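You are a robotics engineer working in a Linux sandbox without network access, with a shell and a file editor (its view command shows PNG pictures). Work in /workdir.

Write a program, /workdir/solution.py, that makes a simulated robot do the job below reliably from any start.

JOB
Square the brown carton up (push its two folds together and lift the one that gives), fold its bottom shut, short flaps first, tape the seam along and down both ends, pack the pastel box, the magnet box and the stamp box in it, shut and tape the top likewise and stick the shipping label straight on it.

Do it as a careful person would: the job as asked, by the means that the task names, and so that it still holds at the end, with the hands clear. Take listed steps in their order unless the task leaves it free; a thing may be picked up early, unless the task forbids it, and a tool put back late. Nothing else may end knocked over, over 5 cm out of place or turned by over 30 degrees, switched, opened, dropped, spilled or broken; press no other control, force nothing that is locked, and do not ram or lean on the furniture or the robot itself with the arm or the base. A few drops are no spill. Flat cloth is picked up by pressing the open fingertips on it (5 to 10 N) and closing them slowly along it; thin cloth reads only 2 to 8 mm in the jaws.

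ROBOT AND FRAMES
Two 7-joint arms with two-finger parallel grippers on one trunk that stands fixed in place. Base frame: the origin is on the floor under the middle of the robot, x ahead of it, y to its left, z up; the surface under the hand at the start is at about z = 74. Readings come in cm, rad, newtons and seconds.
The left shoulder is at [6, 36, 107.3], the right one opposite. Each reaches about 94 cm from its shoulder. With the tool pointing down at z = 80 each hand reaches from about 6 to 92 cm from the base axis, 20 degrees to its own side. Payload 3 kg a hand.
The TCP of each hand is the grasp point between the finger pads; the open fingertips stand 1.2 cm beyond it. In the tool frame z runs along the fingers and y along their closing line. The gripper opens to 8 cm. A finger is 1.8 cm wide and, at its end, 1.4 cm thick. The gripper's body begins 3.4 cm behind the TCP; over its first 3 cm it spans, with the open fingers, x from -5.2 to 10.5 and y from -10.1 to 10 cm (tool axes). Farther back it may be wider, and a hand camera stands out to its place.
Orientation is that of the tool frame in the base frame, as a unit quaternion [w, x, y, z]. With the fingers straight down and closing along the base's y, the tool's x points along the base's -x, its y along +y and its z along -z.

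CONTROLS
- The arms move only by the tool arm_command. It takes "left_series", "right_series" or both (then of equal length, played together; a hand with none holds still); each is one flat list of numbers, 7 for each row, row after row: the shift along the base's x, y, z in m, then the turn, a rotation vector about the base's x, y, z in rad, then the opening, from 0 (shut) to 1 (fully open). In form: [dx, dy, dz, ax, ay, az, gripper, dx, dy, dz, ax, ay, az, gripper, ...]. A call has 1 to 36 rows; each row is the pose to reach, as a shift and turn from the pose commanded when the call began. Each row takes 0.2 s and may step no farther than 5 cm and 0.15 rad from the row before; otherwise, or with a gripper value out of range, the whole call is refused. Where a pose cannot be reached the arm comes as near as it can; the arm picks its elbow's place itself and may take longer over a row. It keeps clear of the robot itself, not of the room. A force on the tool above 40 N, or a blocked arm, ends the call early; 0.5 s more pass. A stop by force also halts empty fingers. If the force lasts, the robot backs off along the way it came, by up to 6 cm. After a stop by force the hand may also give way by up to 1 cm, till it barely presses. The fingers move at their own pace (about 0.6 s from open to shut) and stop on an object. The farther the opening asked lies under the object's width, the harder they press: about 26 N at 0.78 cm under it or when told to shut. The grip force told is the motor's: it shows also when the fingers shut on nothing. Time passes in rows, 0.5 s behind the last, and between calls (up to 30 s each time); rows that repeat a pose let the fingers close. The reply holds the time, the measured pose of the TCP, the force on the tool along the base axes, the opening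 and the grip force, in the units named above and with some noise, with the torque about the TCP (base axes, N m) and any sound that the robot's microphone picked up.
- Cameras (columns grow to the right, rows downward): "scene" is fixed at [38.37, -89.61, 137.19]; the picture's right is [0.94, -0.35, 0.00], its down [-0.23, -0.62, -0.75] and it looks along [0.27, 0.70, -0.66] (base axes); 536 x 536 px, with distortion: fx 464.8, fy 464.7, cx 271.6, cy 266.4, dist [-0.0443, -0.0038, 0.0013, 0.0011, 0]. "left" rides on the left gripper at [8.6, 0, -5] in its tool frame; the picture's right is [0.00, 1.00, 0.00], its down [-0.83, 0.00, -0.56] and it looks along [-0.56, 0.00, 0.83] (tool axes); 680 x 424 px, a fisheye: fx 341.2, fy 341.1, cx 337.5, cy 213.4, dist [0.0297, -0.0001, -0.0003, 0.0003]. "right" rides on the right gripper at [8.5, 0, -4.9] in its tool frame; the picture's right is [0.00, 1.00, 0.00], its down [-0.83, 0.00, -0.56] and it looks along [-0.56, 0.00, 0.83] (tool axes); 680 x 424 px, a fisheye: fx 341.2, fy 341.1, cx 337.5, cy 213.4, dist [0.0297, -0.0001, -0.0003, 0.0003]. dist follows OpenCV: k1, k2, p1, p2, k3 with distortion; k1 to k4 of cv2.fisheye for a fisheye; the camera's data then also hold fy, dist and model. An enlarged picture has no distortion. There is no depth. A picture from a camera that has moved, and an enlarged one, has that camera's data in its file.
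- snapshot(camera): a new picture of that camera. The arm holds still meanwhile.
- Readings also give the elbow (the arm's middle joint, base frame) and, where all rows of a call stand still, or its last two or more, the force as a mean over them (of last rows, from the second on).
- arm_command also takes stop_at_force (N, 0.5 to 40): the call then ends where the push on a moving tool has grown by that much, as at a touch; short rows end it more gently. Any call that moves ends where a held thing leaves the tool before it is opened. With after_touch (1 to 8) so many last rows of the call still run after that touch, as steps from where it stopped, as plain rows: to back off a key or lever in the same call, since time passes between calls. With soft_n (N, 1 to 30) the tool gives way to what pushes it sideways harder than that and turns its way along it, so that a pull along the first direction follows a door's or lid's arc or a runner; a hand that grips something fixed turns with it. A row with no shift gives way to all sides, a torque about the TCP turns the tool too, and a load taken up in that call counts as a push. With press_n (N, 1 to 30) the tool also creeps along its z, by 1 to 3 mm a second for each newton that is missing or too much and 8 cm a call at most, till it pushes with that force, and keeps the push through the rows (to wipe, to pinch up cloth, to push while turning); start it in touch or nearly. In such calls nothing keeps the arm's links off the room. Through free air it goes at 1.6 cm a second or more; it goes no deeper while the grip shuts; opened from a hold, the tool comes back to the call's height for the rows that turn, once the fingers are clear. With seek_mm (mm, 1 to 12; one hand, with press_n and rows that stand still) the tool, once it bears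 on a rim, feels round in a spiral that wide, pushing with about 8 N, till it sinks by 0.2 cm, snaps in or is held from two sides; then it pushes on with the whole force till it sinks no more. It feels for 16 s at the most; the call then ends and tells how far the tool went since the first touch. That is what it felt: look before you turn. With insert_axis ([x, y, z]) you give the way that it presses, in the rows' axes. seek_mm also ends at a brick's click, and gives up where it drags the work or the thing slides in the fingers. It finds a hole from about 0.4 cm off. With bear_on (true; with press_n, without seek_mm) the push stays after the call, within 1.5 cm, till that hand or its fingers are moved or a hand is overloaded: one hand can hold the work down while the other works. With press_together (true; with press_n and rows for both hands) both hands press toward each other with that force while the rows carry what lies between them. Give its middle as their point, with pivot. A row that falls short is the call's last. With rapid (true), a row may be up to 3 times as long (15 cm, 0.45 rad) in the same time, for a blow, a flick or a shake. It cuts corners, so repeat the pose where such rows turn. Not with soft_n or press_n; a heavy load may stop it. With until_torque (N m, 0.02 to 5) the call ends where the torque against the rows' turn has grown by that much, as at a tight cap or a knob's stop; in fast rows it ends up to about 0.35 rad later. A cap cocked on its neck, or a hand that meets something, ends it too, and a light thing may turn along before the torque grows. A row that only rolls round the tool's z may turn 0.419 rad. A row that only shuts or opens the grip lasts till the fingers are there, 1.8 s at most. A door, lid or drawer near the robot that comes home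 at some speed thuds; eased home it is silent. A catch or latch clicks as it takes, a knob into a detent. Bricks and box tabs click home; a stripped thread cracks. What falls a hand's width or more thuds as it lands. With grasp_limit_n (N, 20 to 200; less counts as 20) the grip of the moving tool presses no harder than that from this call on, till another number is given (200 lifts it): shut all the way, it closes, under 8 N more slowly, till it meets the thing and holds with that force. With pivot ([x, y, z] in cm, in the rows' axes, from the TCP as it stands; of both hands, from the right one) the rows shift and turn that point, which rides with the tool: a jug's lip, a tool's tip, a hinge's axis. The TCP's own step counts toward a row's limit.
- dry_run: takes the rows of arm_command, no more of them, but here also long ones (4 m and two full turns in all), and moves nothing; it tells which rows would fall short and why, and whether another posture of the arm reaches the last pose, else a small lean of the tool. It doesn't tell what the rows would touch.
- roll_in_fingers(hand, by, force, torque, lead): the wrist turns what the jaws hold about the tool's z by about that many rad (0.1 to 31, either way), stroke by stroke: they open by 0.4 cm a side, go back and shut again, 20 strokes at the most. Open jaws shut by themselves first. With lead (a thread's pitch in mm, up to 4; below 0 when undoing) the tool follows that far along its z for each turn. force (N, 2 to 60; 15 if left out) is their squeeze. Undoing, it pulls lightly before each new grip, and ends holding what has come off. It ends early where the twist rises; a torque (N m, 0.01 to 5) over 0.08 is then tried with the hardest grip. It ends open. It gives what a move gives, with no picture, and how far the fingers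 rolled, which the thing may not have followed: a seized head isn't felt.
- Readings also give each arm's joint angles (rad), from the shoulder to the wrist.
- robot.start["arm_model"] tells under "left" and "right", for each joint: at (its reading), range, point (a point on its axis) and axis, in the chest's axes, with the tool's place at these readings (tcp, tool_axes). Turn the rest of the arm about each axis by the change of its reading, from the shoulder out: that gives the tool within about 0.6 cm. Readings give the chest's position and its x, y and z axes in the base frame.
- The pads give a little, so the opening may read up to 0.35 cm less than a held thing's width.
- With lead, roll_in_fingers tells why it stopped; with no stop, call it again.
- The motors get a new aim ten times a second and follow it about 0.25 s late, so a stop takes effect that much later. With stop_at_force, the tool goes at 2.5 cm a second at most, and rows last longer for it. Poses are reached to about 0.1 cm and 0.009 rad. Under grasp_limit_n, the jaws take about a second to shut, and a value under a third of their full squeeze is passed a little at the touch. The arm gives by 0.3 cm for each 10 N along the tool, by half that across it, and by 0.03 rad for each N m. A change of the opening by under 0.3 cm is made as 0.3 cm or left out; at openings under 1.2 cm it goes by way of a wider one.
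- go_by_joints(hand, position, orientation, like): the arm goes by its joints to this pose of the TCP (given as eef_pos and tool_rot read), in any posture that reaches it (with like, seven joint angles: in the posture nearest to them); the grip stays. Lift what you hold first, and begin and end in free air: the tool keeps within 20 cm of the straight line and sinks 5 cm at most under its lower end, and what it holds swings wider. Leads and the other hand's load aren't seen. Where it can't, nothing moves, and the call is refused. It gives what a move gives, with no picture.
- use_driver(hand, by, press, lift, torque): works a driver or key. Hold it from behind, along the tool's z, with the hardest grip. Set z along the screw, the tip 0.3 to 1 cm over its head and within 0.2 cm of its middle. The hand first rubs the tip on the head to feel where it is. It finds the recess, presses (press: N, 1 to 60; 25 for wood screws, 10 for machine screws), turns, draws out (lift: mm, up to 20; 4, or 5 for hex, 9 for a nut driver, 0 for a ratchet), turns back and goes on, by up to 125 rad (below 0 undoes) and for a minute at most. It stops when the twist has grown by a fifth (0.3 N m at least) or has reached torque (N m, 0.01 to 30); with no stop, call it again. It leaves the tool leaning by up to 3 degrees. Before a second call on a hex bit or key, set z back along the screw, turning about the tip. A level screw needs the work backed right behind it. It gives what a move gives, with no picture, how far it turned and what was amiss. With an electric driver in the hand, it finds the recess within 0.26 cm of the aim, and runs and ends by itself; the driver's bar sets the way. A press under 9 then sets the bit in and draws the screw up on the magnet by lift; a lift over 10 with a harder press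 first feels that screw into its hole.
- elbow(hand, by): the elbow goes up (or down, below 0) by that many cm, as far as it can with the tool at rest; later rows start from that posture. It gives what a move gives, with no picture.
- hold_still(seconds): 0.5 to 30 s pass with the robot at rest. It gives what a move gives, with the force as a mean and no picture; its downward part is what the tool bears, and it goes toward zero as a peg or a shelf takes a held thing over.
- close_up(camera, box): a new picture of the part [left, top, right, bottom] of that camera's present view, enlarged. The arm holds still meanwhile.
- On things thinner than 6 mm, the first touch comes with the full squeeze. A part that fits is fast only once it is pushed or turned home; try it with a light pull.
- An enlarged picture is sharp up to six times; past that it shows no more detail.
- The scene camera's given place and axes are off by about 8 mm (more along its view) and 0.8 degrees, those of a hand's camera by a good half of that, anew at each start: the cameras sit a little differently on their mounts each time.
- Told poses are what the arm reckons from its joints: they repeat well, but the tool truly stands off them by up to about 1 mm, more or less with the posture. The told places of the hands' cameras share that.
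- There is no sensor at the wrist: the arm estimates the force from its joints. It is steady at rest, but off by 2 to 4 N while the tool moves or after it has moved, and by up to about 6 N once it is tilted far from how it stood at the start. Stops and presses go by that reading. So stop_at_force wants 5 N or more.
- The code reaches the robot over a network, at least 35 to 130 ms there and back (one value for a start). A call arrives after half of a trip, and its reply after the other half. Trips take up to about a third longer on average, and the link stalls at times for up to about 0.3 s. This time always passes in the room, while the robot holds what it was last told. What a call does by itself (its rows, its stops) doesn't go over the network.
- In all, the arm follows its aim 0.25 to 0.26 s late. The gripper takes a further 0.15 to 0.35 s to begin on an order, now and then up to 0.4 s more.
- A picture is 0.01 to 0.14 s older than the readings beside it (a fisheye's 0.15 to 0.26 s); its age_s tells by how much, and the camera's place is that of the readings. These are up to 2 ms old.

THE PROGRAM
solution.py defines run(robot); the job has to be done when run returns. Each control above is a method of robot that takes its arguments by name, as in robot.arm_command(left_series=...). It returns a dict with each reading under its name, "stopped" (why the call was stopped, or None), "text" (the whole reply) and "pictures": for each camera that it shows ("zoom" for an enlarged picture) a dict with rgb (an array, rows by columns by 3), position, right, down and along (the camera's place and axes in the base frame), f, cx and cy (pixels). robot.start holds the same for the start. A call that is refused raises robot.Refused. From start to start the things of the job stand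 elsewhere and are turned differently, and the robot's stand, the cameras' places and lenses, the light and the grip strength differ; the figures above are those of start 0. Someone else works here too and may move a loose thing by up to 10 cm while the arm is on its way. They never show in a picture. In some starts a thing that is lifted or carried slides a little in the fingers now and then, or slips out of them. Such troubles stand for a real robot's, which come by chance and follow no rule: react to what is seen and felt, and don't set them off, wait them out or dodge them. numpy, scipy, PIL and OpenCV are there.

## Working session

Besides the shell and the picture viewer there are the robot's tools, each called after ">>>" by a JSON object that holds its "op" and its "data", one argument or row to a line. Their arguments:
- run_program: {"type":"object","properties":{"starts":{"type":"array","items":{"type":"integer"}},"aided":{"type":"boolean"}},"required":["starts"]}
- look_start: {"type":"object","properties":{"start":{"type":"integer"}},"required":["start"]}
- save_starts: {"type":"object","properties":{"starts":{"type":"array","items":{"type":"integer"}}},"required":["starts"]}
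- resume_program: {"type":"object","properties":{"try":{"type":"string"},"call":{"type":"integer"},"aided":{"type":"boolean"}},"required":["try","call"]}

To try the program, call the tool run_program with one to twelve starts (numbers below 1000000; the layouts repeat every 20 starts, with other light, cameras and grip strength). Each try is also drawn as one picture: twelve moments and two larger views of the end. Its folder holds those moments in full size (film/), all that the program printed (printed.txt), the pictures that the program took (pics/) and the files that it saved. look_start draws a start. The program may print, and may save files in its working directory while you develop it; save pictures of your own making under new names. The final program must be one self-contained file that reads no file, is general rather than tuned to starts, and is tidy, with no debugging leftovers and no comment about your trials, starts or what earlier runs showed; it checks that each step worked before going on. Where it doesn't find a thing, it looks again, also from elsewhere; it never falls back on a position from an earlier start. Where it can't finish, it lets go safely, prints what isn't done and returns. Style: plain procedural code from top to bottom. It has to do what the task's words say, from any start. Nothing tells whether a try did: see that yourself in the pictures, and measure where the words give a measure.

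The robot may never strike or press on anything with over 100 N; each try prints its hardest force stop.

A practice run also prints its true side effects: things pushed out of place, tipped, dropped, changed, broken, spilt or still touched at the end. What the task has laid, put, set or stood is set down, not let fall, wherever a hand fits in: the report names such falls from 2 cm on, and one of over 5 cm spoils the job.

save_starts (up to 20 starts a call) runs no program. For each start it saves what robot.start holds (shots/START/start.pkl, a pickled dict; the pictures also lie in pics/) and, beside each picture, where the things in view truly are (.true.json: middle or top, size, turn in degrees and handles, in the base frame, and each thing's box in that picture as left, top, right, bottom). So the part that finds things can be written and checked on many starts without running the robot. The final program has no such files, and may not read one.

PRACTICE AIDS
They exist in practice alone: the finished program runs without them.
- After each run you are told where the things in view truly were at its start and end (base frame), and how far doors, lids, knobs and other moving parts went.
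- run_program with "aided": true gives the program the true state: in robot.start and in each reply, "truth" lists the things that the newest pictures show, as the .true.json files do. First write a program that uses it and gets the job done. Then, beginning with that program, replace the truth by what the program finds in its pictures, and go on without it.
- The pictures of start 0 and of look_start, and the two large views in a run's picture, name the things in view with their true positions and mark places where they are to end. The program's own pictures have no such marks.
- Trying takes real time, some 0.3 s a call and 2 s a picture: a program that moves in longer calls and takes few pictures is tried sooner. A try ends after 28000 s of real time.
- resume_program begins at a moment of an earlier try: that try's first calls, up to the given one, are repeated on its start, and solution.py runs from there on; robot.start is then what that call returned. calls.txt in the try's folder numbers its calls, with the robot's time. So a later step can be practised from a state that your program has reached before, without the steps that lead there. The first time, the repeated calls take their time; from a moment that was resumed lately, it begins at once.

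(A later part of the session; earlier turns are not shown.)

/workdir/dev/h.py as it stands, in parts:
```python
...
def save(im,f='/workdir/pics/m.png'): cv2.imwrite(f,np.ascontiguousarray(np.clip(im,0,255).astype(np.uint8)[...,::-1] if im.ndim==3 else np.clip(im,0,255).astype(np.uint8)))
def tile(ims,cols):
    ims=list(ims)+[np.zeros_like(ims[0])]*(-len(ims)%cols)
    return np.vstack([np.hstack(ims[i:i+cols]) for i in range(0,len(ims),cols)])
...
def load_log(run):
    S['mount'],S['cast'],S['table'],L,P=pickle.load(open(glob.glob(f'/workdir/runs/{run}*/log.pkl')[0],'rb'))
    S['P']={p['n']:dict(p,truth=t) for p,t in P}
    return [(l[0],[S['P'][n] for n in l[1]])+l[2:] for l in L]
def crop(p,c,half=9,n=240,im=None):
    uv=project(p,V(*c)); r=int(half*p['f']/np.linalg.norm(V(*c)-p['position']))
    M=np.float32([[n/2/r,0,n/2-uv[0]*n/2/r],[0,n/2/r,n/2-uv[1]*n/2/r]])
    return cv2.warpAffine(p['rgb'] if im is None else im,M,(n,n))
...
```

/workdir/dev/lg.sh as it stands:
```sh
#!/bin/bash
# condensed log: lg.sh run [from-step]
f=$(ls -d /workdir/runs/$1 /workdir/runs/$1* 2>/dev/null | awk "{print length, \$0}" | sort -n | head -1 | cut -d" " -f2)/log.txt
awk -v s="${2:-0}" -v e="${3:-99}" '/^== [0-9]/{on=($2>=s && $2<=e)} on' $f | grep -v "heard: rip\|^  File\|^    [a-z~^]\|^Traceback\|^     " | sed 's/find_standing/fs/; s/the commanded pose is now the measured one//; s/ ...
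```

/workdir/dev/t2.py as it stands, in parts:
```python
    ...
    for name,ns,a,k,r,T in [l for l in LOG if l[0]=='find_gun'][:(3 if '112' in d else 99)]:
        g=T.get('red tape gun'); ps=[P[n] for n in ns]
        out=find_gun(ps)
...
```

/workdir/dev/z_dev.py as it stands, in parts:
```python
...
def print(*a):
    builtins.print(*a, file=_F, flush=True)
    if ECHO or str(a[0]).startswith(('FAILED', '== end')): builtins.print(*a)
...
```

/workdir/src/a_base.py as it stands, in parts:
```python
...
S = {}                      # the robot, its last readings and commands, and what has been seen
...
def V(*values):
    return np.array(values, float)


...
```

```bash
cd /workdir; show(){ awk -v a=$2 -v b=$3 '{n=$1; sub("#","",n); if(n+0>=a && n+0<=b) print}' runs/088_start$1/log.txt | sed 's/\.0\b//g; s/FL[^ ]* //; s/heard: rip.*rip/r/; s/heard: //; s/^ *//; s/roller//' | grep -v "SLID\|OOR" | cut -c1-150; }; echo 101; show 101 259 290; echo 108; show 108 174 225
```

```text
101
259 [12.4,-0.1,-5.3] sw-7 F[6,-1,-3] M-0.75 g31 w2.20 gun[-4.6,1.8,1.3] wall[0.2,7.4]-0 rip
260 [12.3,-0.1,-5.3] sw-6 F[5,-1,-3] M-0.88 g31 w2.20 gun[-4.6,1.8,1.3] wall[0.2,7.4]-0
261 [12.2,-0.1,-5.3] sw-6 F[7,-1,-3] M-0.80 g31 w2.23 gun[-4.6,1.8,1.3] wall[0.2,7.4]-0
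262 [11.8,-0.2,-4.4] sw-5 F[6,-0,-3] M-0.88 g32 w2.25 gun[-4.5,1.9,1.4] wall[0.2,7.4]-0
263 [11.6,-0.2,-3.5] sw-4 F[6,0,-6] M-0.92 g31 w2.27 gun[-4.5,2,1.4] wall[0.2,7.4]-0 rip
264 [11.1,-0.2,-2.2] sw-3 F[6,0,-3] M-1.03 g31 w2.33 gun[-4.5,2.1,1.4] wall[0.2,7.4]-0
265 [10.8,-0.3,-0.6] sw-2 F[6,-1,-2] M-0.73 g31 w2.35 gun[-4.5,2.2,1.3] wall[0.2,7.4]-0 rip
266 [11.3,-0.1,1] sw-5 F[3,-0,-2] M-0.23 g31 w2.23 gun[-4.8,1.9,1.4] wall[0.2,7.4]-0
267 [10.9,-0.1,1.5] sw-5 F[2,1,-1] M-0.23 g31 w2.23 gun[-4.8,1.8,1.4] wall[0.2,7.4]-0
268 [11.2,-0.1,1.2] sw-6 F[4,0,-0] M-0.47 g31 w2.23 gun[-4.8,1.8,1.4] wall[0.2,7.4]-0 rip
269 [11.4,-0.1,1] sw-6 F[4,-0,2] M-0.70 g31 w2.23 gun[-4.7,1.9,1.3] wall[0.2,7.4]-0
270 [11.4,-0.1,1] sw-6 F[5,0,4] M-0.65 g31 w2.23 gun[-4.8,1.8,1.3] wall[0.2,7.4]-0
271 [9.9,0,1.1] sw-7 F[6,1,4] M-1.01 g31 w2.35 gun[-4.6,2.2,1.3] wall[0.2,7.4]-0
272 [4.6,-0.1,1.3] sw-7 F[2,1,8] M-0.67 g31 w2.85 gun[-4.4,3.3,1.2] wall[0.2,7.4]-0
279 [-3.3,-0.1,1.2] sw-7 F[3,1,10] M-0.74 g31 w2.85 gun[-4.3,3.3,1.2] wall[0.2,7.6]-0 r
280 [-9.7,-0.1,1.2] sw-7 F[3,0,12] M-0.87 g31 w2.85 gun[-4.3,3.2,1.2] wall[0.2,7.6]-0 r
281 [-13.4,-0.1,-0.8] sw-58 F[0,1,-4] M0.40 g32 w2.25 gun[-5.3,1.6,1.4] wall[0.2,7.7]-0 r
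282 [-13,-0,-0.7] sw-58 F[1,2,-3] M0.47 g31 w2.25 gun[-5.3,1.6,1.4] wall[0.2,7.7]-0
283 [-12.9,-0.1,-0.9] sw-58 F[-2,1,-2] M0.67 g31 w2.25 gun[-5.4,1.5,1.5] wall[0.2,7.7]-0
284 [-12.9,-0.1,-0.9] sw-57 F[-5,1,-2] M0.79 g30 w2.25 gun[-5.3,1.6,1.4] wall[0.2,7.7]-0 rip
285 [-12.8,-0,-1.1] sw-57 F[-7,1,0] M1.03 g31 w2.25 gun[-5.3,1.6,1.4] wall[0.2,7.7]-0
286 [-12.5,0.1,-1.1] sw-57 F[-7,1,-0] M0.98 g32 w2.30 gun[-5.3,1.5,1.3] wall[0.2,7.7]-0
287 [-12.3,0,-1.1] sw-57 F[-8,2,-1] M1.08 g31 w2.33 gun[-5.3,1.3,1.3] wall[0.2,7.7]-0
288 [-12,0,-1.1] sw-57 F[-7,2,-0] M1.20 g31 w2.35 gun[-5.3,1.2,1.3] wall[0.2,7.7]-0
289 [-13.9,-0,-5.3] sw-21 F[-10,-0,6] M1.00 g31 w2.35 gun[-5.4,1.2,1.4] wall[0.5,7.8]-0 rip
290 [-17.8,-0.2,11.8] sw-22 F[1,0,-4] M0.24 g30 w2.20 gun[-5.2,1.7,1.4] wall[0.5,7.8]-0 snap
108
174 [5.1,-12,8] sw-5 F[-1,1,-4] M-0.06 g21 w2.20 gun[-4.6,1.8,1.5] wall[0.2,7.2]-0
175 [14.6,-0,-5.3] sw-5 F[-3,1,-4] M0.04 g21 w2.20 gun[-4.6,1.8,1.5] wall[0.2,7.2]-0
176 [12.3,-0,-5.3] sw-6 F[2,1,-3] M-0.65 g21 w2.22 gun[-4.6,1.8,1.6] wall[0.2,7.2]-0
177 [12.1,0,-5.3] sw-6 F[2,-0,-3] M-0.67 g21 w2.24 gun[-4.6,1.8,1.5] wall[0.2,7.2]-0
178 [11,0,-5.1] sw-2 F[1,3,-4] M-0.91 g21 w2.36 gun[-4.5,2.1,1.4] wall[0.2,7.2]-0
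179 [10.6,0.1,-4.4] sw-1 F[2,2,-3] M-0.82 g21 w2.38 gun[-4.5,2.2,1.5] wall[0.2,7.2]-0 rip
180 [10.4,-0.1,-3.3] sw-0 F[1,1,-4] M-1.02 g21 w2.40 gun[-4.5,2.3,1.4] wall[0.2,7.2]-0 rip
181 [10.3,0,-2] sw-0 F[1,1,-4] M-1.05 g21 w2.42 gun[-4.5,2.3,1.4] wall[0.2,7.2]-0
182 [10.3,-0,-0.6] sw-0 F[2,1,-4] M-0.89 g21 w2.42 gun[-4.5,2.3,1.4] wall[0.2,7.2]-0
183 [11.5,0.1,1] sw-6 F[-1,1,-4] M-0.49 g21 w2.24 gun[-4.7,1.8,1.5] wall[0.2,7.2]-0
184 [11.1,0.1,1.4] sw-6 F[-1,2,1] M-0.38 g21 w2.24 gun[-4.8,1.8,1.5] wall[0.2,7.2]-0
185 [11.3,0.1,1.2] sw-6 F[1,1,1] M-0.85 g21 w2.24 gun[-4.8,1.8,1.4] wall[0.2,7.2]-0 rip
186 [11.4,0.1,1] sw-6 F[2,1,1] M-0.87 g21 w2.24 gun[-4.8,1.9,1.4] wall[0.2,7.2]-0
187 [11.4,0.1,1] sw-6 F[2,1,3] M-0.83 g21 w2.24 gun[-4.8,1.9,1.4] wall[0.2,7.2]-0
188 [11.5,0,0.9] sw-6 F[2,1,4] M-0.82 g21 w2.24 gun[-4.7,1.9,1.5] wall[0.2,7.2]-0
189 [9.8,0,0.6] sw-7 F[2,2,-1] M-0.78 g21 w2.44 gun[-4.7,2.4,1.4] wall[0.2,7.2]-0
190 [9.7,0,0.4] sw-7 F[1,1,-1] M-0.88 g21 w2.46 gun[-4.7,2.5,1.4] wall[0.2,7.2]-0 rip
191 [9.7,-0,0.1] sw-6 F[1,2,-2] M-0.77 g20 w2.46 gun[-4.7,2.5,1.4] wall[0.2,7.2]-0
192 [9.7,0.1,-0] sw-6 F[1,2,-2] M-0.81 g21 w2.46 gun[-4.7,2.5,1.4] wall[0.2,7.2]-0
193 [5,0.1,0.1] sw-7 F[4,1,1] M-1.34 g21 w3.04 gun[-4.3,3.5,1.2] wall[0.2,7.2]-0 rip
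194 [5,0.1,0.1] sw-7 F[4,1,1] M-1.32 g21 w3.04 gun[-4.3,3.5,1.1] wall[0.2,7.2]-0
195 [5,0.1,0.1] sw-7 F[4,1,1] M-1.32 g20 w3.04 gun[-4.3,3.5,1.1] wall[0.2,7.2]-0
196 [5,0.1,0.1] sw-7 F[4,1,1] M-1.32 g21 w3.04 gun[-4.3,3.5,1.1] wall[0.2,7.2]-0
203 [-3.9,-0,-0.1] sw-5 F[-3,0,-2] M0.04 g21 w2.20 gun[-5.8,1.7,1.3] wall[-66.5,10]-7
204 [-3.9,0,-0] sw-5 F[-3,0,-2] M0.04 g21 w2.20 gun[-5.8,1.7,1.4] wall[-66.5,10]-7
205 [-3.9,0,-0] sw-5 F[-3,0,-2] M0.03 g21 w2.20 gun[-5.8,1.7,1.4] wall[-66.5,10]-7
206 [-3.9,0,-0] sw-5 F[-3,1,-2] M0.02 g21 w2.20 gun[-5.8,1.7,1.4] wall[-66.5,10]-7
207 [-10.3,0.1,-0.1] sw-5 F[-2,1,-4] M-0.25 g20 w2.20 gun[-5.7,1.7,1.3] wall[-66.5,10]-7
208 [-10.3,0.1,-0.1] sw-5 F[-2,1,-4] M-0.26 g20 w2.20 gun[-5.7,1.7,1.3] wall[-66.5,10]-7
209 [-10.3,0.1,-0.1] sw-5 F[-2,1,-4] M-0.25 g21 w2.20 gun[-5.7,1.7,1.3] wall[-66.5,10]-7
210 [-10.3,0.1,-0.1] sw-5 F[-2,1,-4] M-0.27 g21 w2.20 gun[-5.7,1.7,1.3] wall[-66.5,10]-7
211 [-12.7,0.1,-1.2] sw-58 F[-2,1,-3] M0.17 g22 w2.20 gun[-5.8,1.7,1.3] wall[-66.5,10]-7
212 [-12.4,0.1,-1.2] sw-58 F[-3,1,-3] M0.11 g21 w2.20 gun[-5.8,1.7,1.3] wall[-66.5,10]-7
213 [-12,0.1,-1.1] sw-58 F[-4,1,-4] M0.17 g22 w2.20 gun[-5.8,1.7,1.3] wall[-66.5,10]-7
214 [-11.9,0,-1.2] sw-58 F[-4,1,-3] M0.10 g21 w2.20 gun[-5.8,1.7,1.4] wall[-66.5,10]-7
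215 [-11.6,0.1,-1.2] sw-58 F[-4,1,-2] M0.06 g21 w2.20 gun[-5.7,1.7,1.3] wall[-66.5,10]-7
216 [-11.4,0,-1.1] sw-58 F[-4,1,-3] M0.12 g21 w2.20 gun[-5.8,1.7,1.3] wall[-66.5,10]-7
217 [-11.1,0.1,-1.2] sw-58 F[-4,2,-3] M0.04 g21 w2.20 gun[-5.8,1.7,1.3] wall[-66.5,10]-7
218 [-10.9,0,-1.2] sw-58 F[-3,2,-5] M0.06 g22 w2.20 gun[-5.8,1.7,1.3] wall[-66.5,10]-7
219 [-10.6,0,-1.2] sw-58 F[-4,1,-3] M0.05 g21 w2.20 gun[-5.8,1.7,1.3] wall[-66.5,10]-7
220 [-10.3,-0,-1.2] sw-58 F[-3,1,-3] M0.07 g21 w2.20 gun[-5.8,1.7,1.3] wall[-66.5,10]-7
221 [-13,-0,-6.1] sw-22 F[-3,1,-5] M-0.12 g21 w2.20 gun[-5.7,1.8,1.3] wall[-66.5,10]-7
222 [-17.6,-0.1,11] sw-22 F[-3,1,-3] M-0.02 g21 w2.20 gun[-5.8,1.7,1.3] wall[-66.5,10]-7
```

```bash
cd /workdir; show(){ awk -v a=$2 -v b=$3 '{n=$1; sub("#","",n); if(n+0>=a && n+0<=b) print}' runs/088_start$1/log.txt | sed 's/\.0\b//g; s/FL[^ ]* //; s/heard: rip.*rip/r/; s/heard: //; s/^ *//; s/roller//' | grep -v "SLID" | cut -c1-130; }; echo 109; show 109 255 290 | head -32; echo 117; show 117 245 275 | head -24
```

```text
109
#255 find_gun: red ta [47.9,-55.3,10.9,1]
261 [5,-11.9,8] sw-5 F[3,-2,-5] M0.19 g41 w2.18 gun[-4.3,1.7,1.2] wall[-0.2,7.5]1
262 [14.6,-0,-5.3] sw-5 F[1,-0,-3] M0.08 g41 w2.18 gun[-4.3,1.7,1.2] wall[-0.2,7.5]1
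263 [12.3,-0,-5.3] sw-6 F[5,-0,-5] M-0.67 g42 w2.18 gun[-4.3,1.8,1.2] wall[-0.2,7.5]1 rip
264 [12.2,-0.1,-5.3] sw-6 F[6,-1,-6] M-0.85 g40 w2.18 gun[-4.3,1.8,1.3] wall[-0.2,7.5]1
265 [12.1,-0.1,-5.3] sw-6 F[7,-0,-4] M-1.02 g41 w2.20 gun[-4.3,1.7,1.2] wall[-0.2,7.5]1
266 [12,-0.1,-4.4] sw-5 F[7,-2,-6] M-1.02 g41 w2.20 gun[-4.3,1.7,1.2] wall[-0.2,7.5]1
267 [11.9,-0,-3.4] sw-5 F[6,-2,-7] M-0.94 g41 w2.22 gun[-4.3,1.8,1.2] wall[-0.2,7.5]1 rip
268 [11.5,-0.1,-2.2] sw-4 F[9,-2,-6] M-1.17 g42 w2.26 gun[-4.3,2,1.2] wall[-0.2,7.5]1
269 [11.1,-0.1,-0.6] sw-3 F[8,-3,-7] M-1.19 g41 w2.28 gun[-4.2,2,1.2] wall[-0.2,7.5]1 rip
270 [11.2,-0,1] sw-5 F[2,-2,-6] M0.09 g41 w2.18 gun[-4.4,1.7,1.3] wall[-0.2,7.5]1
271 [10.7,0,1.4] sw-5 F[1,-1,-7] M-0.01 g41 w2.18 gun[-4.4,1.7,1.2] wall[-0.2,7.5]1
272 [10.8,0.1,1.2] sw-5 F[1,-1,-4] M-0.01 g40 w2.18 gun[-4.4,1.7,1.2] wall[-0.2,7.5]1
273 [10.8,0,1.2] sw-5 F[1,-1,3] M0.11 g41 w2.18 gun[-4.5,1.8,1.2] wall[-0.2,7.5]1 rip
274 [11.5,0.1,0.9] sw-6 F[4,-1,1] M-0.66 g42 w2.18 gun[-4.5,1.7,1.2] wall[-0.2,7.5]1
275 [11.7,0,0.5] sw-7 F[6,-0,-1] M-0.78 g41 w2.18 gun[-4.4,1.7,1.3] wall[-0.2,7.5]1
276 [10.2,0.1,0.5] sw-8 F[10,-1,0] M-1.16 g41 w2.32 gun[-4.3,2.1,1.2] wall[-0.2,7.5]1
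277 [10.3,0.1,0.5] sw-8 F[10,-1,4] M-1.15 g41 w2.32 gun[-4.4,2.1,1.2] wall[-0.2,7.5]1
278 [10.3,0.1,0.5] sw-8 F[10,-1,4] M-1.16 g41 w2.32 gun[-4.4,2.1,1.2] wall[-0.2,7.5]1
279 [10.3,0.1,0.4] sw-8 F[10,-1,4] M-1.16 g41 w2.32 gun[-4.4,2.1,1.2] wall[-0.2,7.5]1
280 [5.6,0.2,0.3] sw-9 F[11,-1,3] M-1.56 g41 w2.88 gun[-3.9,3.2,1.1] wall[-0.2,7.5]1
281 [5.6,0.2,0.3] sw-9 F[11,-1,2] M-1.55 g41 w2.88 gun[-3.9,3.1,1.1] wall[-0.2,7.5]1
282 [5.5,0.2,0.3] sw-9 F[11,-1,2] M-1.55 g41 w2.88 gun[-3.9,3.1,1.1] wall[-0.2,7.5]1
283 [5.5,0.2,0.3] sw-9 F[11,-1,3] M-1.55 g41 w2.88 gun[-3.9,3.1,1.1] wall[-0.2,7.5]1
290 [-3.9,0,-0] sw-5 F[2,-1,-5] M0.14 g40 w2.18 gun[-5.1,1.7,1.3] wall[-29.7,7.5]10
117
246 [2.4,-31.5,3.6] sw-33 F[-0,0,-2] M0.15 g33 w2.18 gun[-4.5,1.8,1.3] wall[0.1,7.6]-1
#246 arm_co R[71.1,-45.1,111]F[0,0,-2]w2.2 right hand OOR: row 12 (row 12: the arm is stretched; short by 1.1 cm and 0.035 rad)
247 [10.1,-0.3,7.9] sw-5 F[-1,-0,-3] M0.20 g33 w2.18 gun[-4.5,1.7,1.3] wall[0.1,7.6]-1
#247 arm_co R[75.5,-17.6,118.7]F[0,-1,-3]w2.2 right hand OOR: row 14 (row 14: the arm is stretched; short by 1.6 cm and 0 rad)
248 [12,0.1,-5.3] sw-6 F[3,-1,-3] M-0.39 g33 w2.22 gun[-4.5,1.8,1.3] wall[0,7.6]-1 rip
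249 [11.2,-0.1,-5.1] sw-2 F[5,-1,-2] M-0.89 g33 w2.30 gun[-4.4,2,1.2] wall[0,7.6]-1
250 [9.7,0.3,-5] sw1 F[8,-1,-2] M-1.17 g33 w2.46 gun[-4.4,2.3,1.1] wall[0,7.6]-1
251 [9.7,0.3,-5] sw1 F[7,-1,-3] M-1.07 g32 w2.46 gun[-4.3,2.4,1.1] wall[0,7.6]-1
#251 arm_co R[77,-16.7,105.5]F[7,2,-3]w2.5 right hand OOR: row 1 (row 1: the arm is stretched; short by 0.9 cm and 0 rad)
252 [9.2,0.1,-3.7] sw2 F[8,-0,-4] M-1.06 g33 w2.52 gun[-4.4,2.5,1.1] wall[0,7.6]-1 rip
#252 arm_co R[76.8,-16.7,106.7]F[8,3,-4]w2.5 right hand OOR: row 3 (row 3: the arm is stretched; short by 0.6 cm and 0.017 rad) | 
253 [9,0.2,-2.5] sw3 F[8,0,-3] M-0.96 g33 w2.54 gun[-4.4,2.6,1.2] wall[0,7.6]-1 rip
254 [8.7,0.2,-1.8] sw3 F[8,-1,-3] M-1.08 g33 w2.57 gun[-4.3,2.6,1.1] wall[0,7.6]-1
#254 arm_co R[76.6,-16.7,108.6]F[7,3,-3]w2.6 right hand OOR: row 2 (row 2: the arm is stretched; short by 0.9 cm and 0 rad)
255 [10.2,0,1] sw-3 F[2,-1,-1] M-0.14 g33 w2.34 gun[-4.7,2.1,1.2] wall[0,7.6]-1
256 [9.8,-0,1.4] sw-3 F[2,-2,-1] M-0.15 g33 w2.33 gun[-4.7,2.1,1.2] wall[0,7.6]-1 rip
257 [10.1,0,1.1] sw-4 F[3,-1,-1] M-0.58 g34 w2.33 gun[-4.7,2.2,1.2] wall[0,7.6]-1
258 [10.1,0,1] sw-4 F[3,-1,3] M-0.55 g33 w2.33 gun[-4.7,2.1,1.1] wall[0,7.6]-1
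259 [10.2,-0,1] sw-4 F[4,-2,4] M-0.53 g33 w2.33 gun[-4.6,2.1,1.2] wall[0,7.6]-1
260 [10.4,-0,0.8] sw-4 F[4,-2,2] M-0.74 g33 w2.33 gun[-4.7,2.2,1.2] wall[0,7.6]-1
261 [8.9,0,0.4] sw-5 F[7,-1,-0] M-1.06 g33 w2.53 gun[-4.6,2.5,1.1] wall[0.1,7.5]-1 rip
262 [9,-0.1,0.2] sw-5 F[8,-1,-0] M-1.11 g33 w2.52 gun[-4.6,2.6,1.1] wall[0.1,7.5]-1
263 [9,-0.1,-0.1] sw-5 F[8,-2,-2] M-1.09 g32 w2.52 gun[-4.6,2.5,1.1] wall[-0,7.5]-1
264 [9,-0.1,-0.1] sw-5 F[8,-2,-2] M-1.06 g33 w2.52 gun[-4.6,2.5,1.1] wall[-0,7.5]-1
```

```bash
cd /workdir; dev/lg.sh 088_start100 5 5 | grep -v roller | awk '{n=$1; sub("#","",n); if(n+0>=325) print}' | cut -c1-170 | head -70; echo; dev/lg.sh 088_start118 | cut -c1-200 | tail -12
```

```text
  #338 find_gun: red ta [63,-65.5,9.4,1]
  #346 fs: [60.3,-24.6,24.3][90,100,100,90,90] fill 0.93 err [0.2,0.1,0] b:90,90,95,95 t:-1,1,?,-0 th89,
  #367 find_gun: red ta [63,-65.4,9.5,1]
   #381 SLID red tape g [-4.3,1.8,1.3]>[-4.2,2.1,1.3] yaw 19 tilt 89
   #382 SLID red tape g [-4.2,2.1,1.3]>[-4.5,1.7,1.3] yaw 19 tilt 90
  #421 fs: [64,-22.6,31.3][90,95,80,90,75] fill 0.94 err [0.4,0.1,1.4] b:90,90,95,95 t:2,?,?,-0 th89,
  #421 tape_shows: True
  #426 tape_shows: True
  #428 tape_shows: False
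  #450 find_gun: red ta [63.1,-65.4,9.5,1]
   #457 arm_co R[73.4,-16.7,118.8]F[-1,2,0]w0 right hand OOR: row 21 (row 21: the arm is stretched; short by 2.1 cm and 0 rad)
  #467 find_gun: red ta [69.1,-72.2,16,-2]
   #470 MOVED red tape g [62.9,-65.5,99]>[64.5,-71.8,78.6] yaw 9>27 tilt 90
  #473 find_gun: red ta [66.4,-71.1,25.6,-2] err [1.9,0.7,-1.4] z78.6 tilt90
   #477 MOVED red tape g [64.5,-71.8,78.6]>[66.4,-77.7,78.6] yaw 27>5 tilt 90
  #482 find_gun: red ta [66.6,-77.7,3.9,2] err [0.2,-0,-1.1] z78.6 tilt90
   #487 MOVED red tape g [66.4,-77.7,78.6]>[65.1,-71,78.6] yaw 5>29 tilt 90
  #492 find_gun: red ta [65.7,-70.7,29.1,2] err [0.6,0.3,0.1] z78.6 tilt90
   #497 MOVED red tape g [65.1,-71,78.6]>[61.2,-65.6,78.6] yaw 29>54 tilt 90
  #501 find_gun: red ta [61.3,-65.6,53.2,2] err [0.1,0,-0.8] z78.6 tilt90
   #505 MOVED red tape g [61.2,-65.6,78.6]>[55.3,-62.2,78.6] yaw 54>78 tilt 90
  #509 find_gun: red ta [55.4,-62.2,77.8,-2] err [0.1,-0,-0.2] z78.6 tilt90
   #513 MOVED red tape g [55.3,-62.2,78.6]>[61.8,-64.5,78.6] yaw 78>54 tilt 90
  #517 find_gun: red ta [62.3,-64,53,-2] err [0.5,0.5,-1] z78.6 tilt90
   #522 MOVED red tape g [61.8,-64.5,78.6]>[66.6,-69.1,78.6] yaw 54>29 tilt 90
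  #526 find_gun: red ta [66.8,-69.1,28.8,2] err [0.2,-0,-0.2] z78.6 tilt90
   #531 MOVED red tape g [66.6,-69.1,78.6]>[62.6,-63.5,78.6] yaw 29>54 tilt 90
  #535 find_gun: red ta [62.8,-63.6,53.5,2] err [0.2,-0.1,-0.5] z78.6 tilt90
   #539 MOVED red tape g [62.6,-63.5,78.6]>[56.8,-60.2,78.6] yaw 54>78 tilt 90

  #30 find_lying: [51,-14.8,-4.8,2.6] fill 0.99 err [-0,-0.1,0.2] th2,2
  #30 best_place: [55,-17,-2]
  #47 find_lying: [55.2,-16.7,-2,2.5] fill 0.99 err [0,0,0] th2,2
  #47 best_place: [54,-17,-2]
   #55 MOVED red tape g [57.9,-45.6,76.9]>[57.9,-46,76.9] yaw 10>8 tilt 0
  #61 find_lying: [55.1,-17.1,-2.7,60.1] fill 0.98
== 2 stand_up at call 61 t=102
  #61 best_place: [56,-21,80]
   #68 arm_co L[56.8,-14.5,103.6]F[1,1,1]w0.3 left hand OOR: row 13 (row 13: joint 6 at its end ; short by 0.4 cm and 0.035 rad)
FAILED at call 68 stand_up>play>need <run_path>.Failed: a hand was stopped while standing the carton up 
<run_path>.Failed: a hand was stopped while standing the carton up
```

```bash
cd /workdir/dev; cat > e6.py <<'E'
exec(open('h.py').read())
load_log('088_start100')
ims=[]
for n,p in S['P'].items():
    if n in (467,473,482,501,517,535,450) or 460<n<468:
        t=p['truth'].get('red tape gun'); print(n,t and {k:v for k,v in t.items() if k not in('box','name')})
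        if t: 
            im=crop(p,V(*t['centre']),20,400).copy(); cv2.putText(im,str(n),(3,14),0,0.5,(255,255,0),1); ims.append(im)
save(tile(ims[:6],3))
E
python3 e6.py | cut -c1-330; sed -n '/^GUN/,/^def find_sheet/p' ../src/c_find.py | sed -n '1,75p'; grep -n "def lying_gun" -A8 ../src/*.py
```

```text
450 None
465 None
467 None
473 {'centre': [64.5, -71.8, 78.6], 'size': [30.7, 12.5, 5.8], 'yaw': 27.0, 'tilt': 90, 'foot_top_z': [70.6, 86.5], 'handles': [[56.4, -75.9, 75.8]], 'n': 473}
482 {'centre': [66.4, -77.7, 78.6], 'size': [30.7, 12.5, 5.8], 'yaw': 5.0, 'tilt': 90, 'foot_top_z': [70.6, 86.5], 'handles': [[57.3, -78.4, 75.8]], 'n': 482}
501 {'centre': [61.2, -65.6, 78.6], 'size': [30.7, 12.5, 5.8], 'yaw': 54.0, 'tilt': 90, 'foot_top_z': [70.6, 86.5], 'handles': [[55.8, -72.9, 75.8]], 'n': 501}
517 {'centre': [61.8, -64.5, 78.6], 'size': [30.7, 12.5, 5.8], 'yaw': 54.0, 'tilt': 90, 'foot_top_z': [70.6, 86.5], 'handles': [[56.4, -71.8, 75.8]], 'n': 517}
535 {'centre': [62.6, -63.5, 78.6], 'size': [30.7, 12.5, 5.8], 'yaw': 54.0, 'tilt': 90, 'foot_top_z': [70.6, 86.5], 'handles': [[57.3, -70.9, 75.8]], 'n': 535}
../src/c_find.py:99:def lying_gun(x, y, yaw, face):
../src/c_find.py-100-    """The tape gun's frame. It lies flat on its side plate (face 1), or on its roll with the handle tipped down."""
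../src/c_find.py-101-    p, R = site(x, y, yaw, face)
../src/c_find.py-102-    return (p, R) if face > 0 else (p + R @ V(0.25, 0, -0.2), R @ rot(Y, -4.7))
../src/c_find.py-103-
../src/c_find.py-104-
../src/c_find.py-105-def gun_shape(face):
../src/c_find.py-106-    """What shows red of the tape gun: its handle and its hub, both partly hidden when the side plate is up."""
../src/c_find.py-107-    if face > 0:
```

View /workdir/pics/m.png

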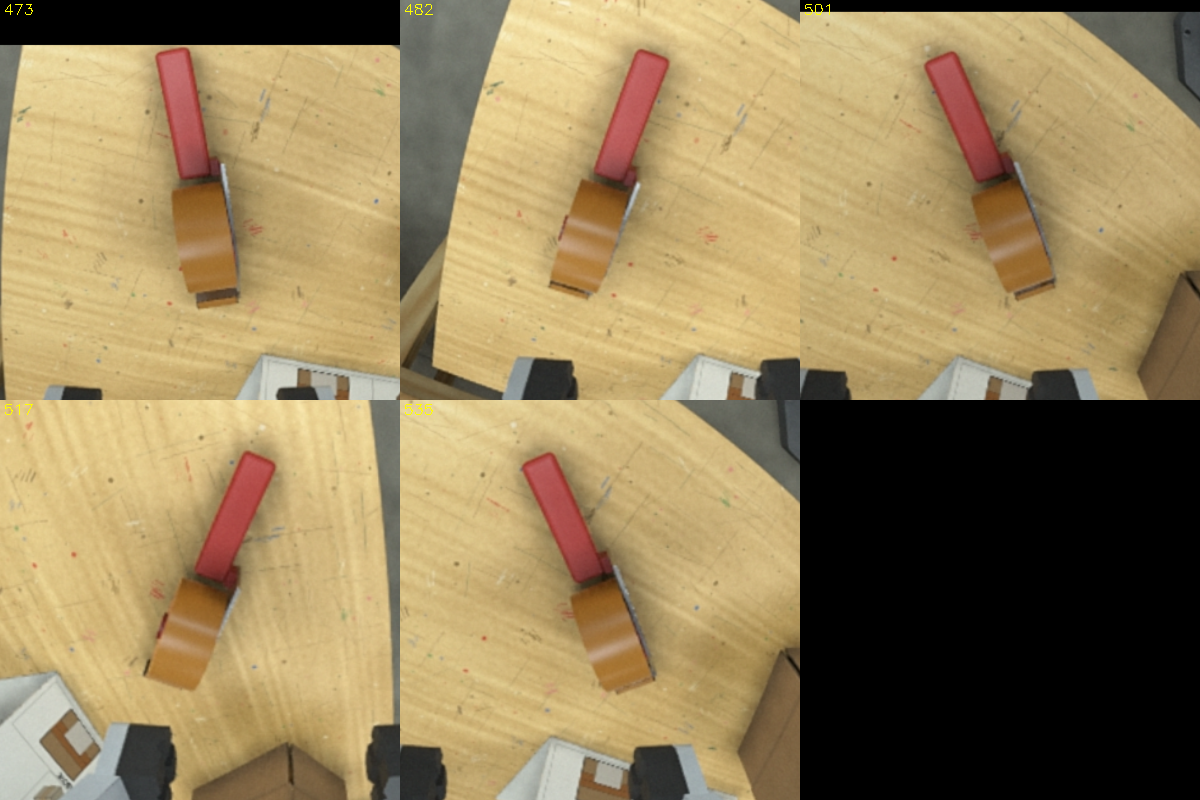

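```bash
cd /workdir; sed -n '/^def call/,$p' src/a_base.py | head -130; sed -n '/^def gun_shape/,/^def find_box\|^def tape_shows/p' src/c_find.py | head -52
```

```text
def gun_shape(face):
    """What shows red of the tape gun: its handle and its hub, both partly hidden when the side plate is up."""
    if face > 0:
        return np.vstack([block((-15.1, -2.8, 1.7), (-2.4, -0.8, 4.4)), drum(3.65, 0.85, 3.6, 5.35, 5.45)])
    faces = np.vstack([block((-15.1, -2.8, 1.7), (-4.4, -0.8, 4.4)), block((1.4, 2.5, 5.2), (5.9, 3.9, 5.3))])
    return to_frame(site(0, 0, 0), to_base(lying_gun(0, 0, 0, face), faces))


def standing_gun_shape(side):
    """The handle and the roll of a tape gun that stands on an edge, with its side plate toward +y (side 1) or -y."""
    faces = np.vstack([block((-15.1, -2.8, 1.4), (-2.4, -0.8, 4.4)), drum(3.65, 0.85, 5.4, 0.6, 5.3)]) - Z * 2.9
    faces = faces @ (rot(Y, -6.4 if side > 0 else -21.8) @ rot(X, 90 * side)).T
    return faces - Z * faces[..., 2].min()


def find_gun(pictures, fallen=True):
    """The tape gun's (x, y, yaw, face); its x runs from the handle to the roller.

    One that has fallen may also lie on its other face, or stand; then face is twice the side of its plate.
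    """
    pictures = [p for p in pictures if p['hand'] == 'right']
    x, y, _ = strongest(*on_table(pictures, 'red', 5), 4)
    red = views_of(pictures, 'red')
    both = [(p, closed(np.maximum(seen, evidence(p, 'tape')), 19)) for p, seen in red]

    def fit(face):
        shape = gun_shape(face) if abs(face) < 2 else standing_gun_shape(face // 2)
        marks = [(3.7, 0.85)] if face == 1 else [(-12, 1.8), (-9.5, 1.8), (-7, 1.8), (3.7, -3.2)]
        starts = [(*(V(x, y, 0) - rot(Z, yaw) @ V(*mark, 0))[:2], yaw) for yaw in range(-180, 180, 10) for mark in marks]
        place, fill = fit_shape(red if abs(face) < 2 else both, lambda: shape, starts, (1, 1, 4))
        return fill, (*place, face)

    for faces, least in (((1,), 0.6), ((2, -2), 0.45), ((-1,), 0.6))[:3 if fallen else 1]:
        fill, place = max(fit(face) for face in faces)
        if fill > least:
            return V(*place)
    return None


def find_box(pictures, name, near=None, floor=0.0):
```

```bash
cd /workdir; sed -n '/^def survey/,/^def hold_shut/p' src/f_steps.py; sed -n '/^def turn_over/,/^def draw_box/p' src/f_steps.py; sed -n '/^def burden/,/^def /p' src/d_clear.py
```

```text
def survey():
    rise(*HANDS)
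    pictures = [p for view in ((0, 20, 50, 118), (50, 10, 50, 110), (-90, 10, 50, 108)) for p in look_around(*view)]
    learn_cast(pictures)
    calibrate(pictures)
    S['table'] = find_table(pictures)
    S['card'] = search(find_card, 'the instruction card', pictures)
    S['gun'] = S['gun rest'] = search(lambda seen: find_gun(seen, False), 'the tape gun', pictures)
    S['label'] = search(find_label, 'the label', pictures)
    S['boxes'] = {name: search(lambda seen: find_box(seen, name), 'the ' + name, pictures) for name in BOXES}
    S['carton'] = search(find_flat, 'the flat carton', pictures)


def look_at_lying():
    def find(pictures):
        q, fill = find_lying(pictures, S['carton'])
        return q if fill > 0.6 else None

    q = search(find, 'the lying carton', look_from_home())
    S['carton'] = q[:3]
    return site(*q[:3]), q[3]


def open_carton():
    """Draws the flat carton clear of the other things, pushes its folds together and lifts one."""
    drags = 0
    for _ in range(8):
        F, angle = look_at_lying()
        if angle > 45:
            S['angle'] = angle
            return
        goal = best_place(opening_burden, S['carton'], 0)
        if drags < 4 and opening_burden(F) > opening_burden(site(*goal)) + 1.5:
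            drags += 1
            path = drag_path(S['carton'], goal, lambda B: room_burden(B, FLAT, (1,), 10))
            drag(path, obstacles(), 1.25, (down(90), down(-90)), 8, 10)
            S['carton'] = goal
            continue
        ways = fold_ways(F, angle)
        if approach(ways):
            move(part(ways, 1), step=1.0)
        move({h: [(aim(h)[0] + F[1] @ V(0, s * 1.0, 0.5),), (aim(h)[0] + F[1] @ V(0, s * 2, 8),)] for h, s in SIDES}, step=2)
    raise Failed('the flat carton did not open')


def stand_up():
    """Stands the opened carton on its top flaps."""
    F, angle = site(*S['carton']), S['angle']
    goal = best_place(lambda B: standing_burden(F, B), S['carton'], 80)
    ways = stand_up_ways(F, angle, site(*goal))
    approach(ways)
    play(part(ways, 1, 3), 'reaching for a flap', step=2)
    grip('left', 0)
    need(width('left') > 0.15, 'the flap was missed')
    play(part(ways, 3, -1), 'standing the carton up', step=2.5, turn=6)
    go('left', ways['left'][-1], step=0.7)
    grip('left', 4)
    shift('left', -7 * aim('left')[1][:, 2])
    S['carton'] = goal


def square_up():
    """Bends the standing carton past square and back, and sets it down where its flaps are easy to fold."""
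    angle = 65
    for _ in range(6):
        B, angle, _ = look_at_carton(BOTTOM_UP, UPRIGHT, angle)
        start = S['carton']
        wall, goal = (1, best_place(folding_burden, start, 60)) if angle > 76 else (-1, start)
        if abs(angle - 90) < 6 and abs(goal[2] - start[2]) < 8 and folding_burden(B) < folding_burden(site(*goal)) + 1.5:
            return
        stages = [(site(*(start + (goal - start) * t)), angle) for t in np.linspace(0, 1, 6)]
        stages += [(site(*goal), a) for a in (*np.linspace(angle, 140, 8), *[140] * 8, *np.linspace(140, 90, 6))]
        if (approach(pair(lambda s: [pinch_way(B, s, wall, angle, back=4, opening=4)]))
                and move(pair(lambda s: [pinch_way(B, s, wall, angle, opening=4)]), stop_at_force=10)):
            move({h: [(None, None, 0)] for h in HANDS})
            if min(width(h) for h in HANDS) > 0.15:
                move(pair(lambda s: [pinch_way(A, s, wall, a, lift=0.5) for A, a in stages] + [pinch_way(site(*goal), s, wall, 90)]),
                     step=1.5, turn=5)
                S['carton'], angle = goal, 90
        move({h: [(None, None, 4)] for h in HANDS})
        move({h: [(aim(h)[0] - 5 * aim(h)[1][:, 2],)] for h in HANDS})
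    raise Failed('the carton did not stay square')


def crease(ways, seconds):
    """Bends flaps, holds them so that the folds set, and leaves them by the last three way points."""
    if approach(ways) and move(part(ways, 1, -3), step=1.5):
        wait(seconds)
        move(part(ways, -3), step=1.5)


def fold_short_flaps(top, flaps):
    B = site(*S['carton'])
    for _ in range(3):
        crease(short_flap_ways(B, top, max(0, -min(flaps[2:]))), 5)
        B, _, flaps = look_at_carton(top, (*flaps[:2], 90, 90))
        if min(flaps[2:]) > 50:
            return flaps
    raise Failed('the short flaps did not stay folded')


def fold_bottom():
    S['flaps'] = fold_short_flaps(BOTTOM_UP, UPRIGHT)


def hold_shut(B, top, flaps):
def turn_over():
    B = slide_carton(tumbling_burden, -10, BOTTOM_UP, SHUT, BOTTOM_WALLS)[0]
    approach(tumble_ways(B, 0))
    for turned in (0, 90):
        ways = tumble_ways(B, turned)
        play(part(ways, 0, 1), 'reaching for the walls')
        play(part(ways, 1, 2), 'taking hold of the carton', step=0.6)
        play(part(ways, 2, -2), 'turning the carton over', step=2.5)
        play(part(ways, -2), 'setting the carton down', step=0.6)
    move(pair(lambda s: [tumble_way(B, s, (-4, 8.9), 180, 4, 12, 45)]))
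    S['flaps'] = look_at_carton(TOP_UP, UPRIGHT)[2]


def draw_box_clear(name, flaps):
def burden(ways, blocks, margin=2.0):
    """How awkward way points are: strain of the arms, and nearness to the table, to blocks and to each other."""
    total = 0.0
    for points in zip(*ways.values()):
        arms = []
        for hand, (p, R, opening) in zip(ways, points):
            strain, _, elbow, wrist = posture(hand, p, R)
            balls = hand_balls(p, R, opening)
            if elbow is not None:
                balls = np.vstack([balls, arm_balls(elbow, wrist)])
            low = (balls[4:, 2] - balls[4:, 3] - TABLE)[balls[4:, 0] + balls[4:, 3] > S['table'][0]].min(initial=9)
            total += max(0.0, strain - 0.7) + crowding(balls, blocks, margin) + max(0.0, 1.5 - low) ** 2
            arms.append(balls[-8:])
        if len(arms) == 2:
            gap = np.linalg.norm(arms[0][:, None, :3] - arms[1][:, :3], axis=2) - arms[0][:, 3:] - arms[1][:, 3]
            total += max(0.0, 4 - gap.min()) ** 2
    return total


def outline_balls(B, half, heights):
```

```bash
cd /workdir; grep -n "^def " src/a_base.py | tr '\n' ' '; sed -n '/^def note/,/^def fly/p' src/a_base.py; sed -n '/^def stand_up_ways/,/^def /p;/^def standing_burden/,/^def /p;/^def tips_at/,/^def /p' src/e_ways.py; cat src/z_run.py; sed -n '/^def let_go/,$p' src/f_steps.py
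```

```text
27:def need(ok, trouble): 34:def V(*values): 38:def sin(deg): 42:def cos(deg): 46:def unit(v): 50:def turn_by(vector): 54:def rot(axis, deg): 58:def rotvec(R): 62:def frame(z, x): 68:def down(yaw): 73:def azimuth(v): 77:def wrap(deg, period=360): 81:def site(x, y, yaw, face=1): 86:def plan_of(B): 90:def to_base(B, points): 94:def to_frame(B, points): 98:def way_in(B, point, R, opening=None): 103:def tips_at(B, point, R, opening=None): 108:def raised(way, by): 120:def postures(p, R): 154:def posture(hand, p, R, near=None): 172:def note(reply): 177:def pos(hand): 181:def ori(hand): 185:def force(hand): 189:def width(hand): 193:def aim(hand): 198:def settle_aim(hand, p, R, reply): 206:def rows_through(ways, step, turn): 224:def move(ways, step=4.0, turn=8.0, **options): 243:def go(hand, *points, **options): 247:def shift(hand, by, **options): 251:def grip(hand, opening): 255:def fly(hand, way, then=None, anyhow=True): 274:def wait(seconds): 278:def begin(robot): def note(reply):
    S['read'].update(reply)
    return reply


def pos(hand):
    return V(*S['read'][hand + '_eef_pos'])


def ori(hand):
    return Rotation.from_quat(np.roll(S['read'][hand + '_tool_rot'], -1)).as_matrix()


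def force(hand):
    return V(*S['read'][hand + '_contact_force'])


def width(hand):
    return S['read'][hand + '_gripper_width']


def aim(hand):
    """The pose last commanded."""
    return S['aim'][hand]


def settle_aim(hand, p, R, reply):
    """Books the commanded pose, which is the measured one after a stop; tells whether the hand got there."""
    off, twist = np.linalg.norm(pos(hand) - p), np.linalg.norm(rotvec(ori(hand) @ R.T))
    short = hand + ' hand out of reach' in reply['text'] and (off > 0.2 + 0.04 * np.linalg.norm(force(hand)) or twist > 0.03)
    S['aim'][hand] = (pos(hand), ori(hand)) if reply['stopped'] or short else (p, R)
    return not reply['stopped'] and not (short and (off > 1.0 or twist > 0.1))


def rows_through(ways, step, turn):
    """Cuts the way points of one or both hands into rows, the same number for each hand."""
    rows = {h: [] for h in ways}
    last = {h: aim(h) + (S['opening'][h],) for h in ways}
    for points in zip(*ways.values()):
        goal = {h: [old if new is None else new for old, new in zip(last[h], tuple(w) + (None, None))]
                for h, w in zip(ways, points)}
        shift = {h: goal[h][0] - last[h][0] for h in ways}
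        swing = {h: rotvec(goal[h][1] @ last[h][1].T) for h in ways}
        n = max(max(np.linalg.norm(shift[h]) / step, np.linalg.norm(swing[h]) / np.radians(turn)) for h in ways)
        n = max(1, int(np.ceil(n - 1e-6)))
        for h in ways:
            rows[h] += [(last[h][0] + shift[h] * k / n, turn_by(swing[h] * k / n) @ last[h][1], goal[h][2])
                        for k in range(1, n + 1)]
        last = goal
    return rows


def move(ways, step=4.0, turn=8.0, **options):
    """Leads the hands through their way points; tells whether they got to the end."""
    rows = rows_through(ways, step, turn)
    for i in range(0, len(next(iter(rows.values()))), 36):
        series = {}
        for h in rows:
            p0, R0 = aim(h)
            series[h + '_series'] = [float(v) for p, R, opening in rows[h][i:i + 36]
                                     for v in (*(p - p0) / 100, *rotvec(R @ R0.T), np.clip(opening / 8, 0, 1))]
        reply = note(S['robot'].arm_command(**series, **options))
        arrived = True
        for h in rows:
            p, R, S['opening'][h] = rows[h][i:i + 36][-1]
            arrived &= settle_aim(h, p, R, reply)
        if not arrived:
            return False
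    return True


def go(hand, *points, **options):
    return move({hand: points}, **options)


def shift(hand, by, **options):
    return go(hand, (aim(hand)[0] + by,), **options)


def grip(hand, opening):
    go(hand, (None, None, opening))


def fly(hand, way, then=None, anyhow=True):
def stand_up_ways(F, angle, B):
    """Takes the lying carton by its upper bottom flap and stands it on its top flaps."""
    height = 15 * sin(angle) + 0.62
    start = to_base(F, V(-11.45, 15.5 - 15 * cos(angle), height))
    end = to_base(B, V(8 - 7.5 * cos(angle + 4), -7.5 * sin(angle + 4) - 0.18, 24.15))
    R = F[1] @ frame(V(cos(30), -sin(30), 0), Y)
    swing = wrap(plan_of(B)[2] - 90 - plan_of(F)[2])
    ways = [(start - R[:, 2] * 7, R, 5), (start, R, 5), (start, R, 0)]
    for t in np.linspace(1 / 6, 1, 6):
        p = start + (end - start) * t
        p[2] = TABLE + 24.1 * sin(90 * t) + height * cos(90 * t) + 2
        ways.append((p, rot(Z, swing * t) @ rot(F[1][:, 1], 90 * t) @ R, 0))
    return {'left': ways + [(end, ways[-1][1], 0)]}


def short_flap_ways(B, top, splay):
def standing_burden(F, B):
    return (burden(every(stand_up_ways(F, 62, B), (5, -1)), obstacles()) + room_burden(B, V(14, 7.5))
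            + burden(pair(lambda s: [pinch_way(B, s, -1, angle, back=3) for angle in (64, 138)]), obstacles()))


def folding_burden(B):


def run(robot):
    begin(robot)
    for done, step in enumerate(STEPS):
        try:
            step()
        except (Failed, robot.Refused) as trouble:
            print('Stopped: %s. Not done: %s.' % (trouble, ', '.join(s.__name__.replace('_', ' ') for s in STEPS[done:])))
            break
    else:
        print('The carton is packed, taped and labelled.')
    try:
        let_go()
    except robot.Refused as trouble:
        print('The hands could not be taken clear: %s' % trouble)
def let_go():
    """Sets down what the hands still hold and takes them clear of the work."""
    if S['opening']['right'] == 0 and width('right') > 1.5:
        rise('right')
        return_gun()
    shut = [h for h in HANDS if S['opening'][h] == 0]
    if shut:
        move({h: [(V(*aim(h)[0][:2], TABLE + 2),)] for h in shut}, stop_at_force=8)
        move({h: [(None, None, 7)] for h in shut})
    rise(*HANDS)
```

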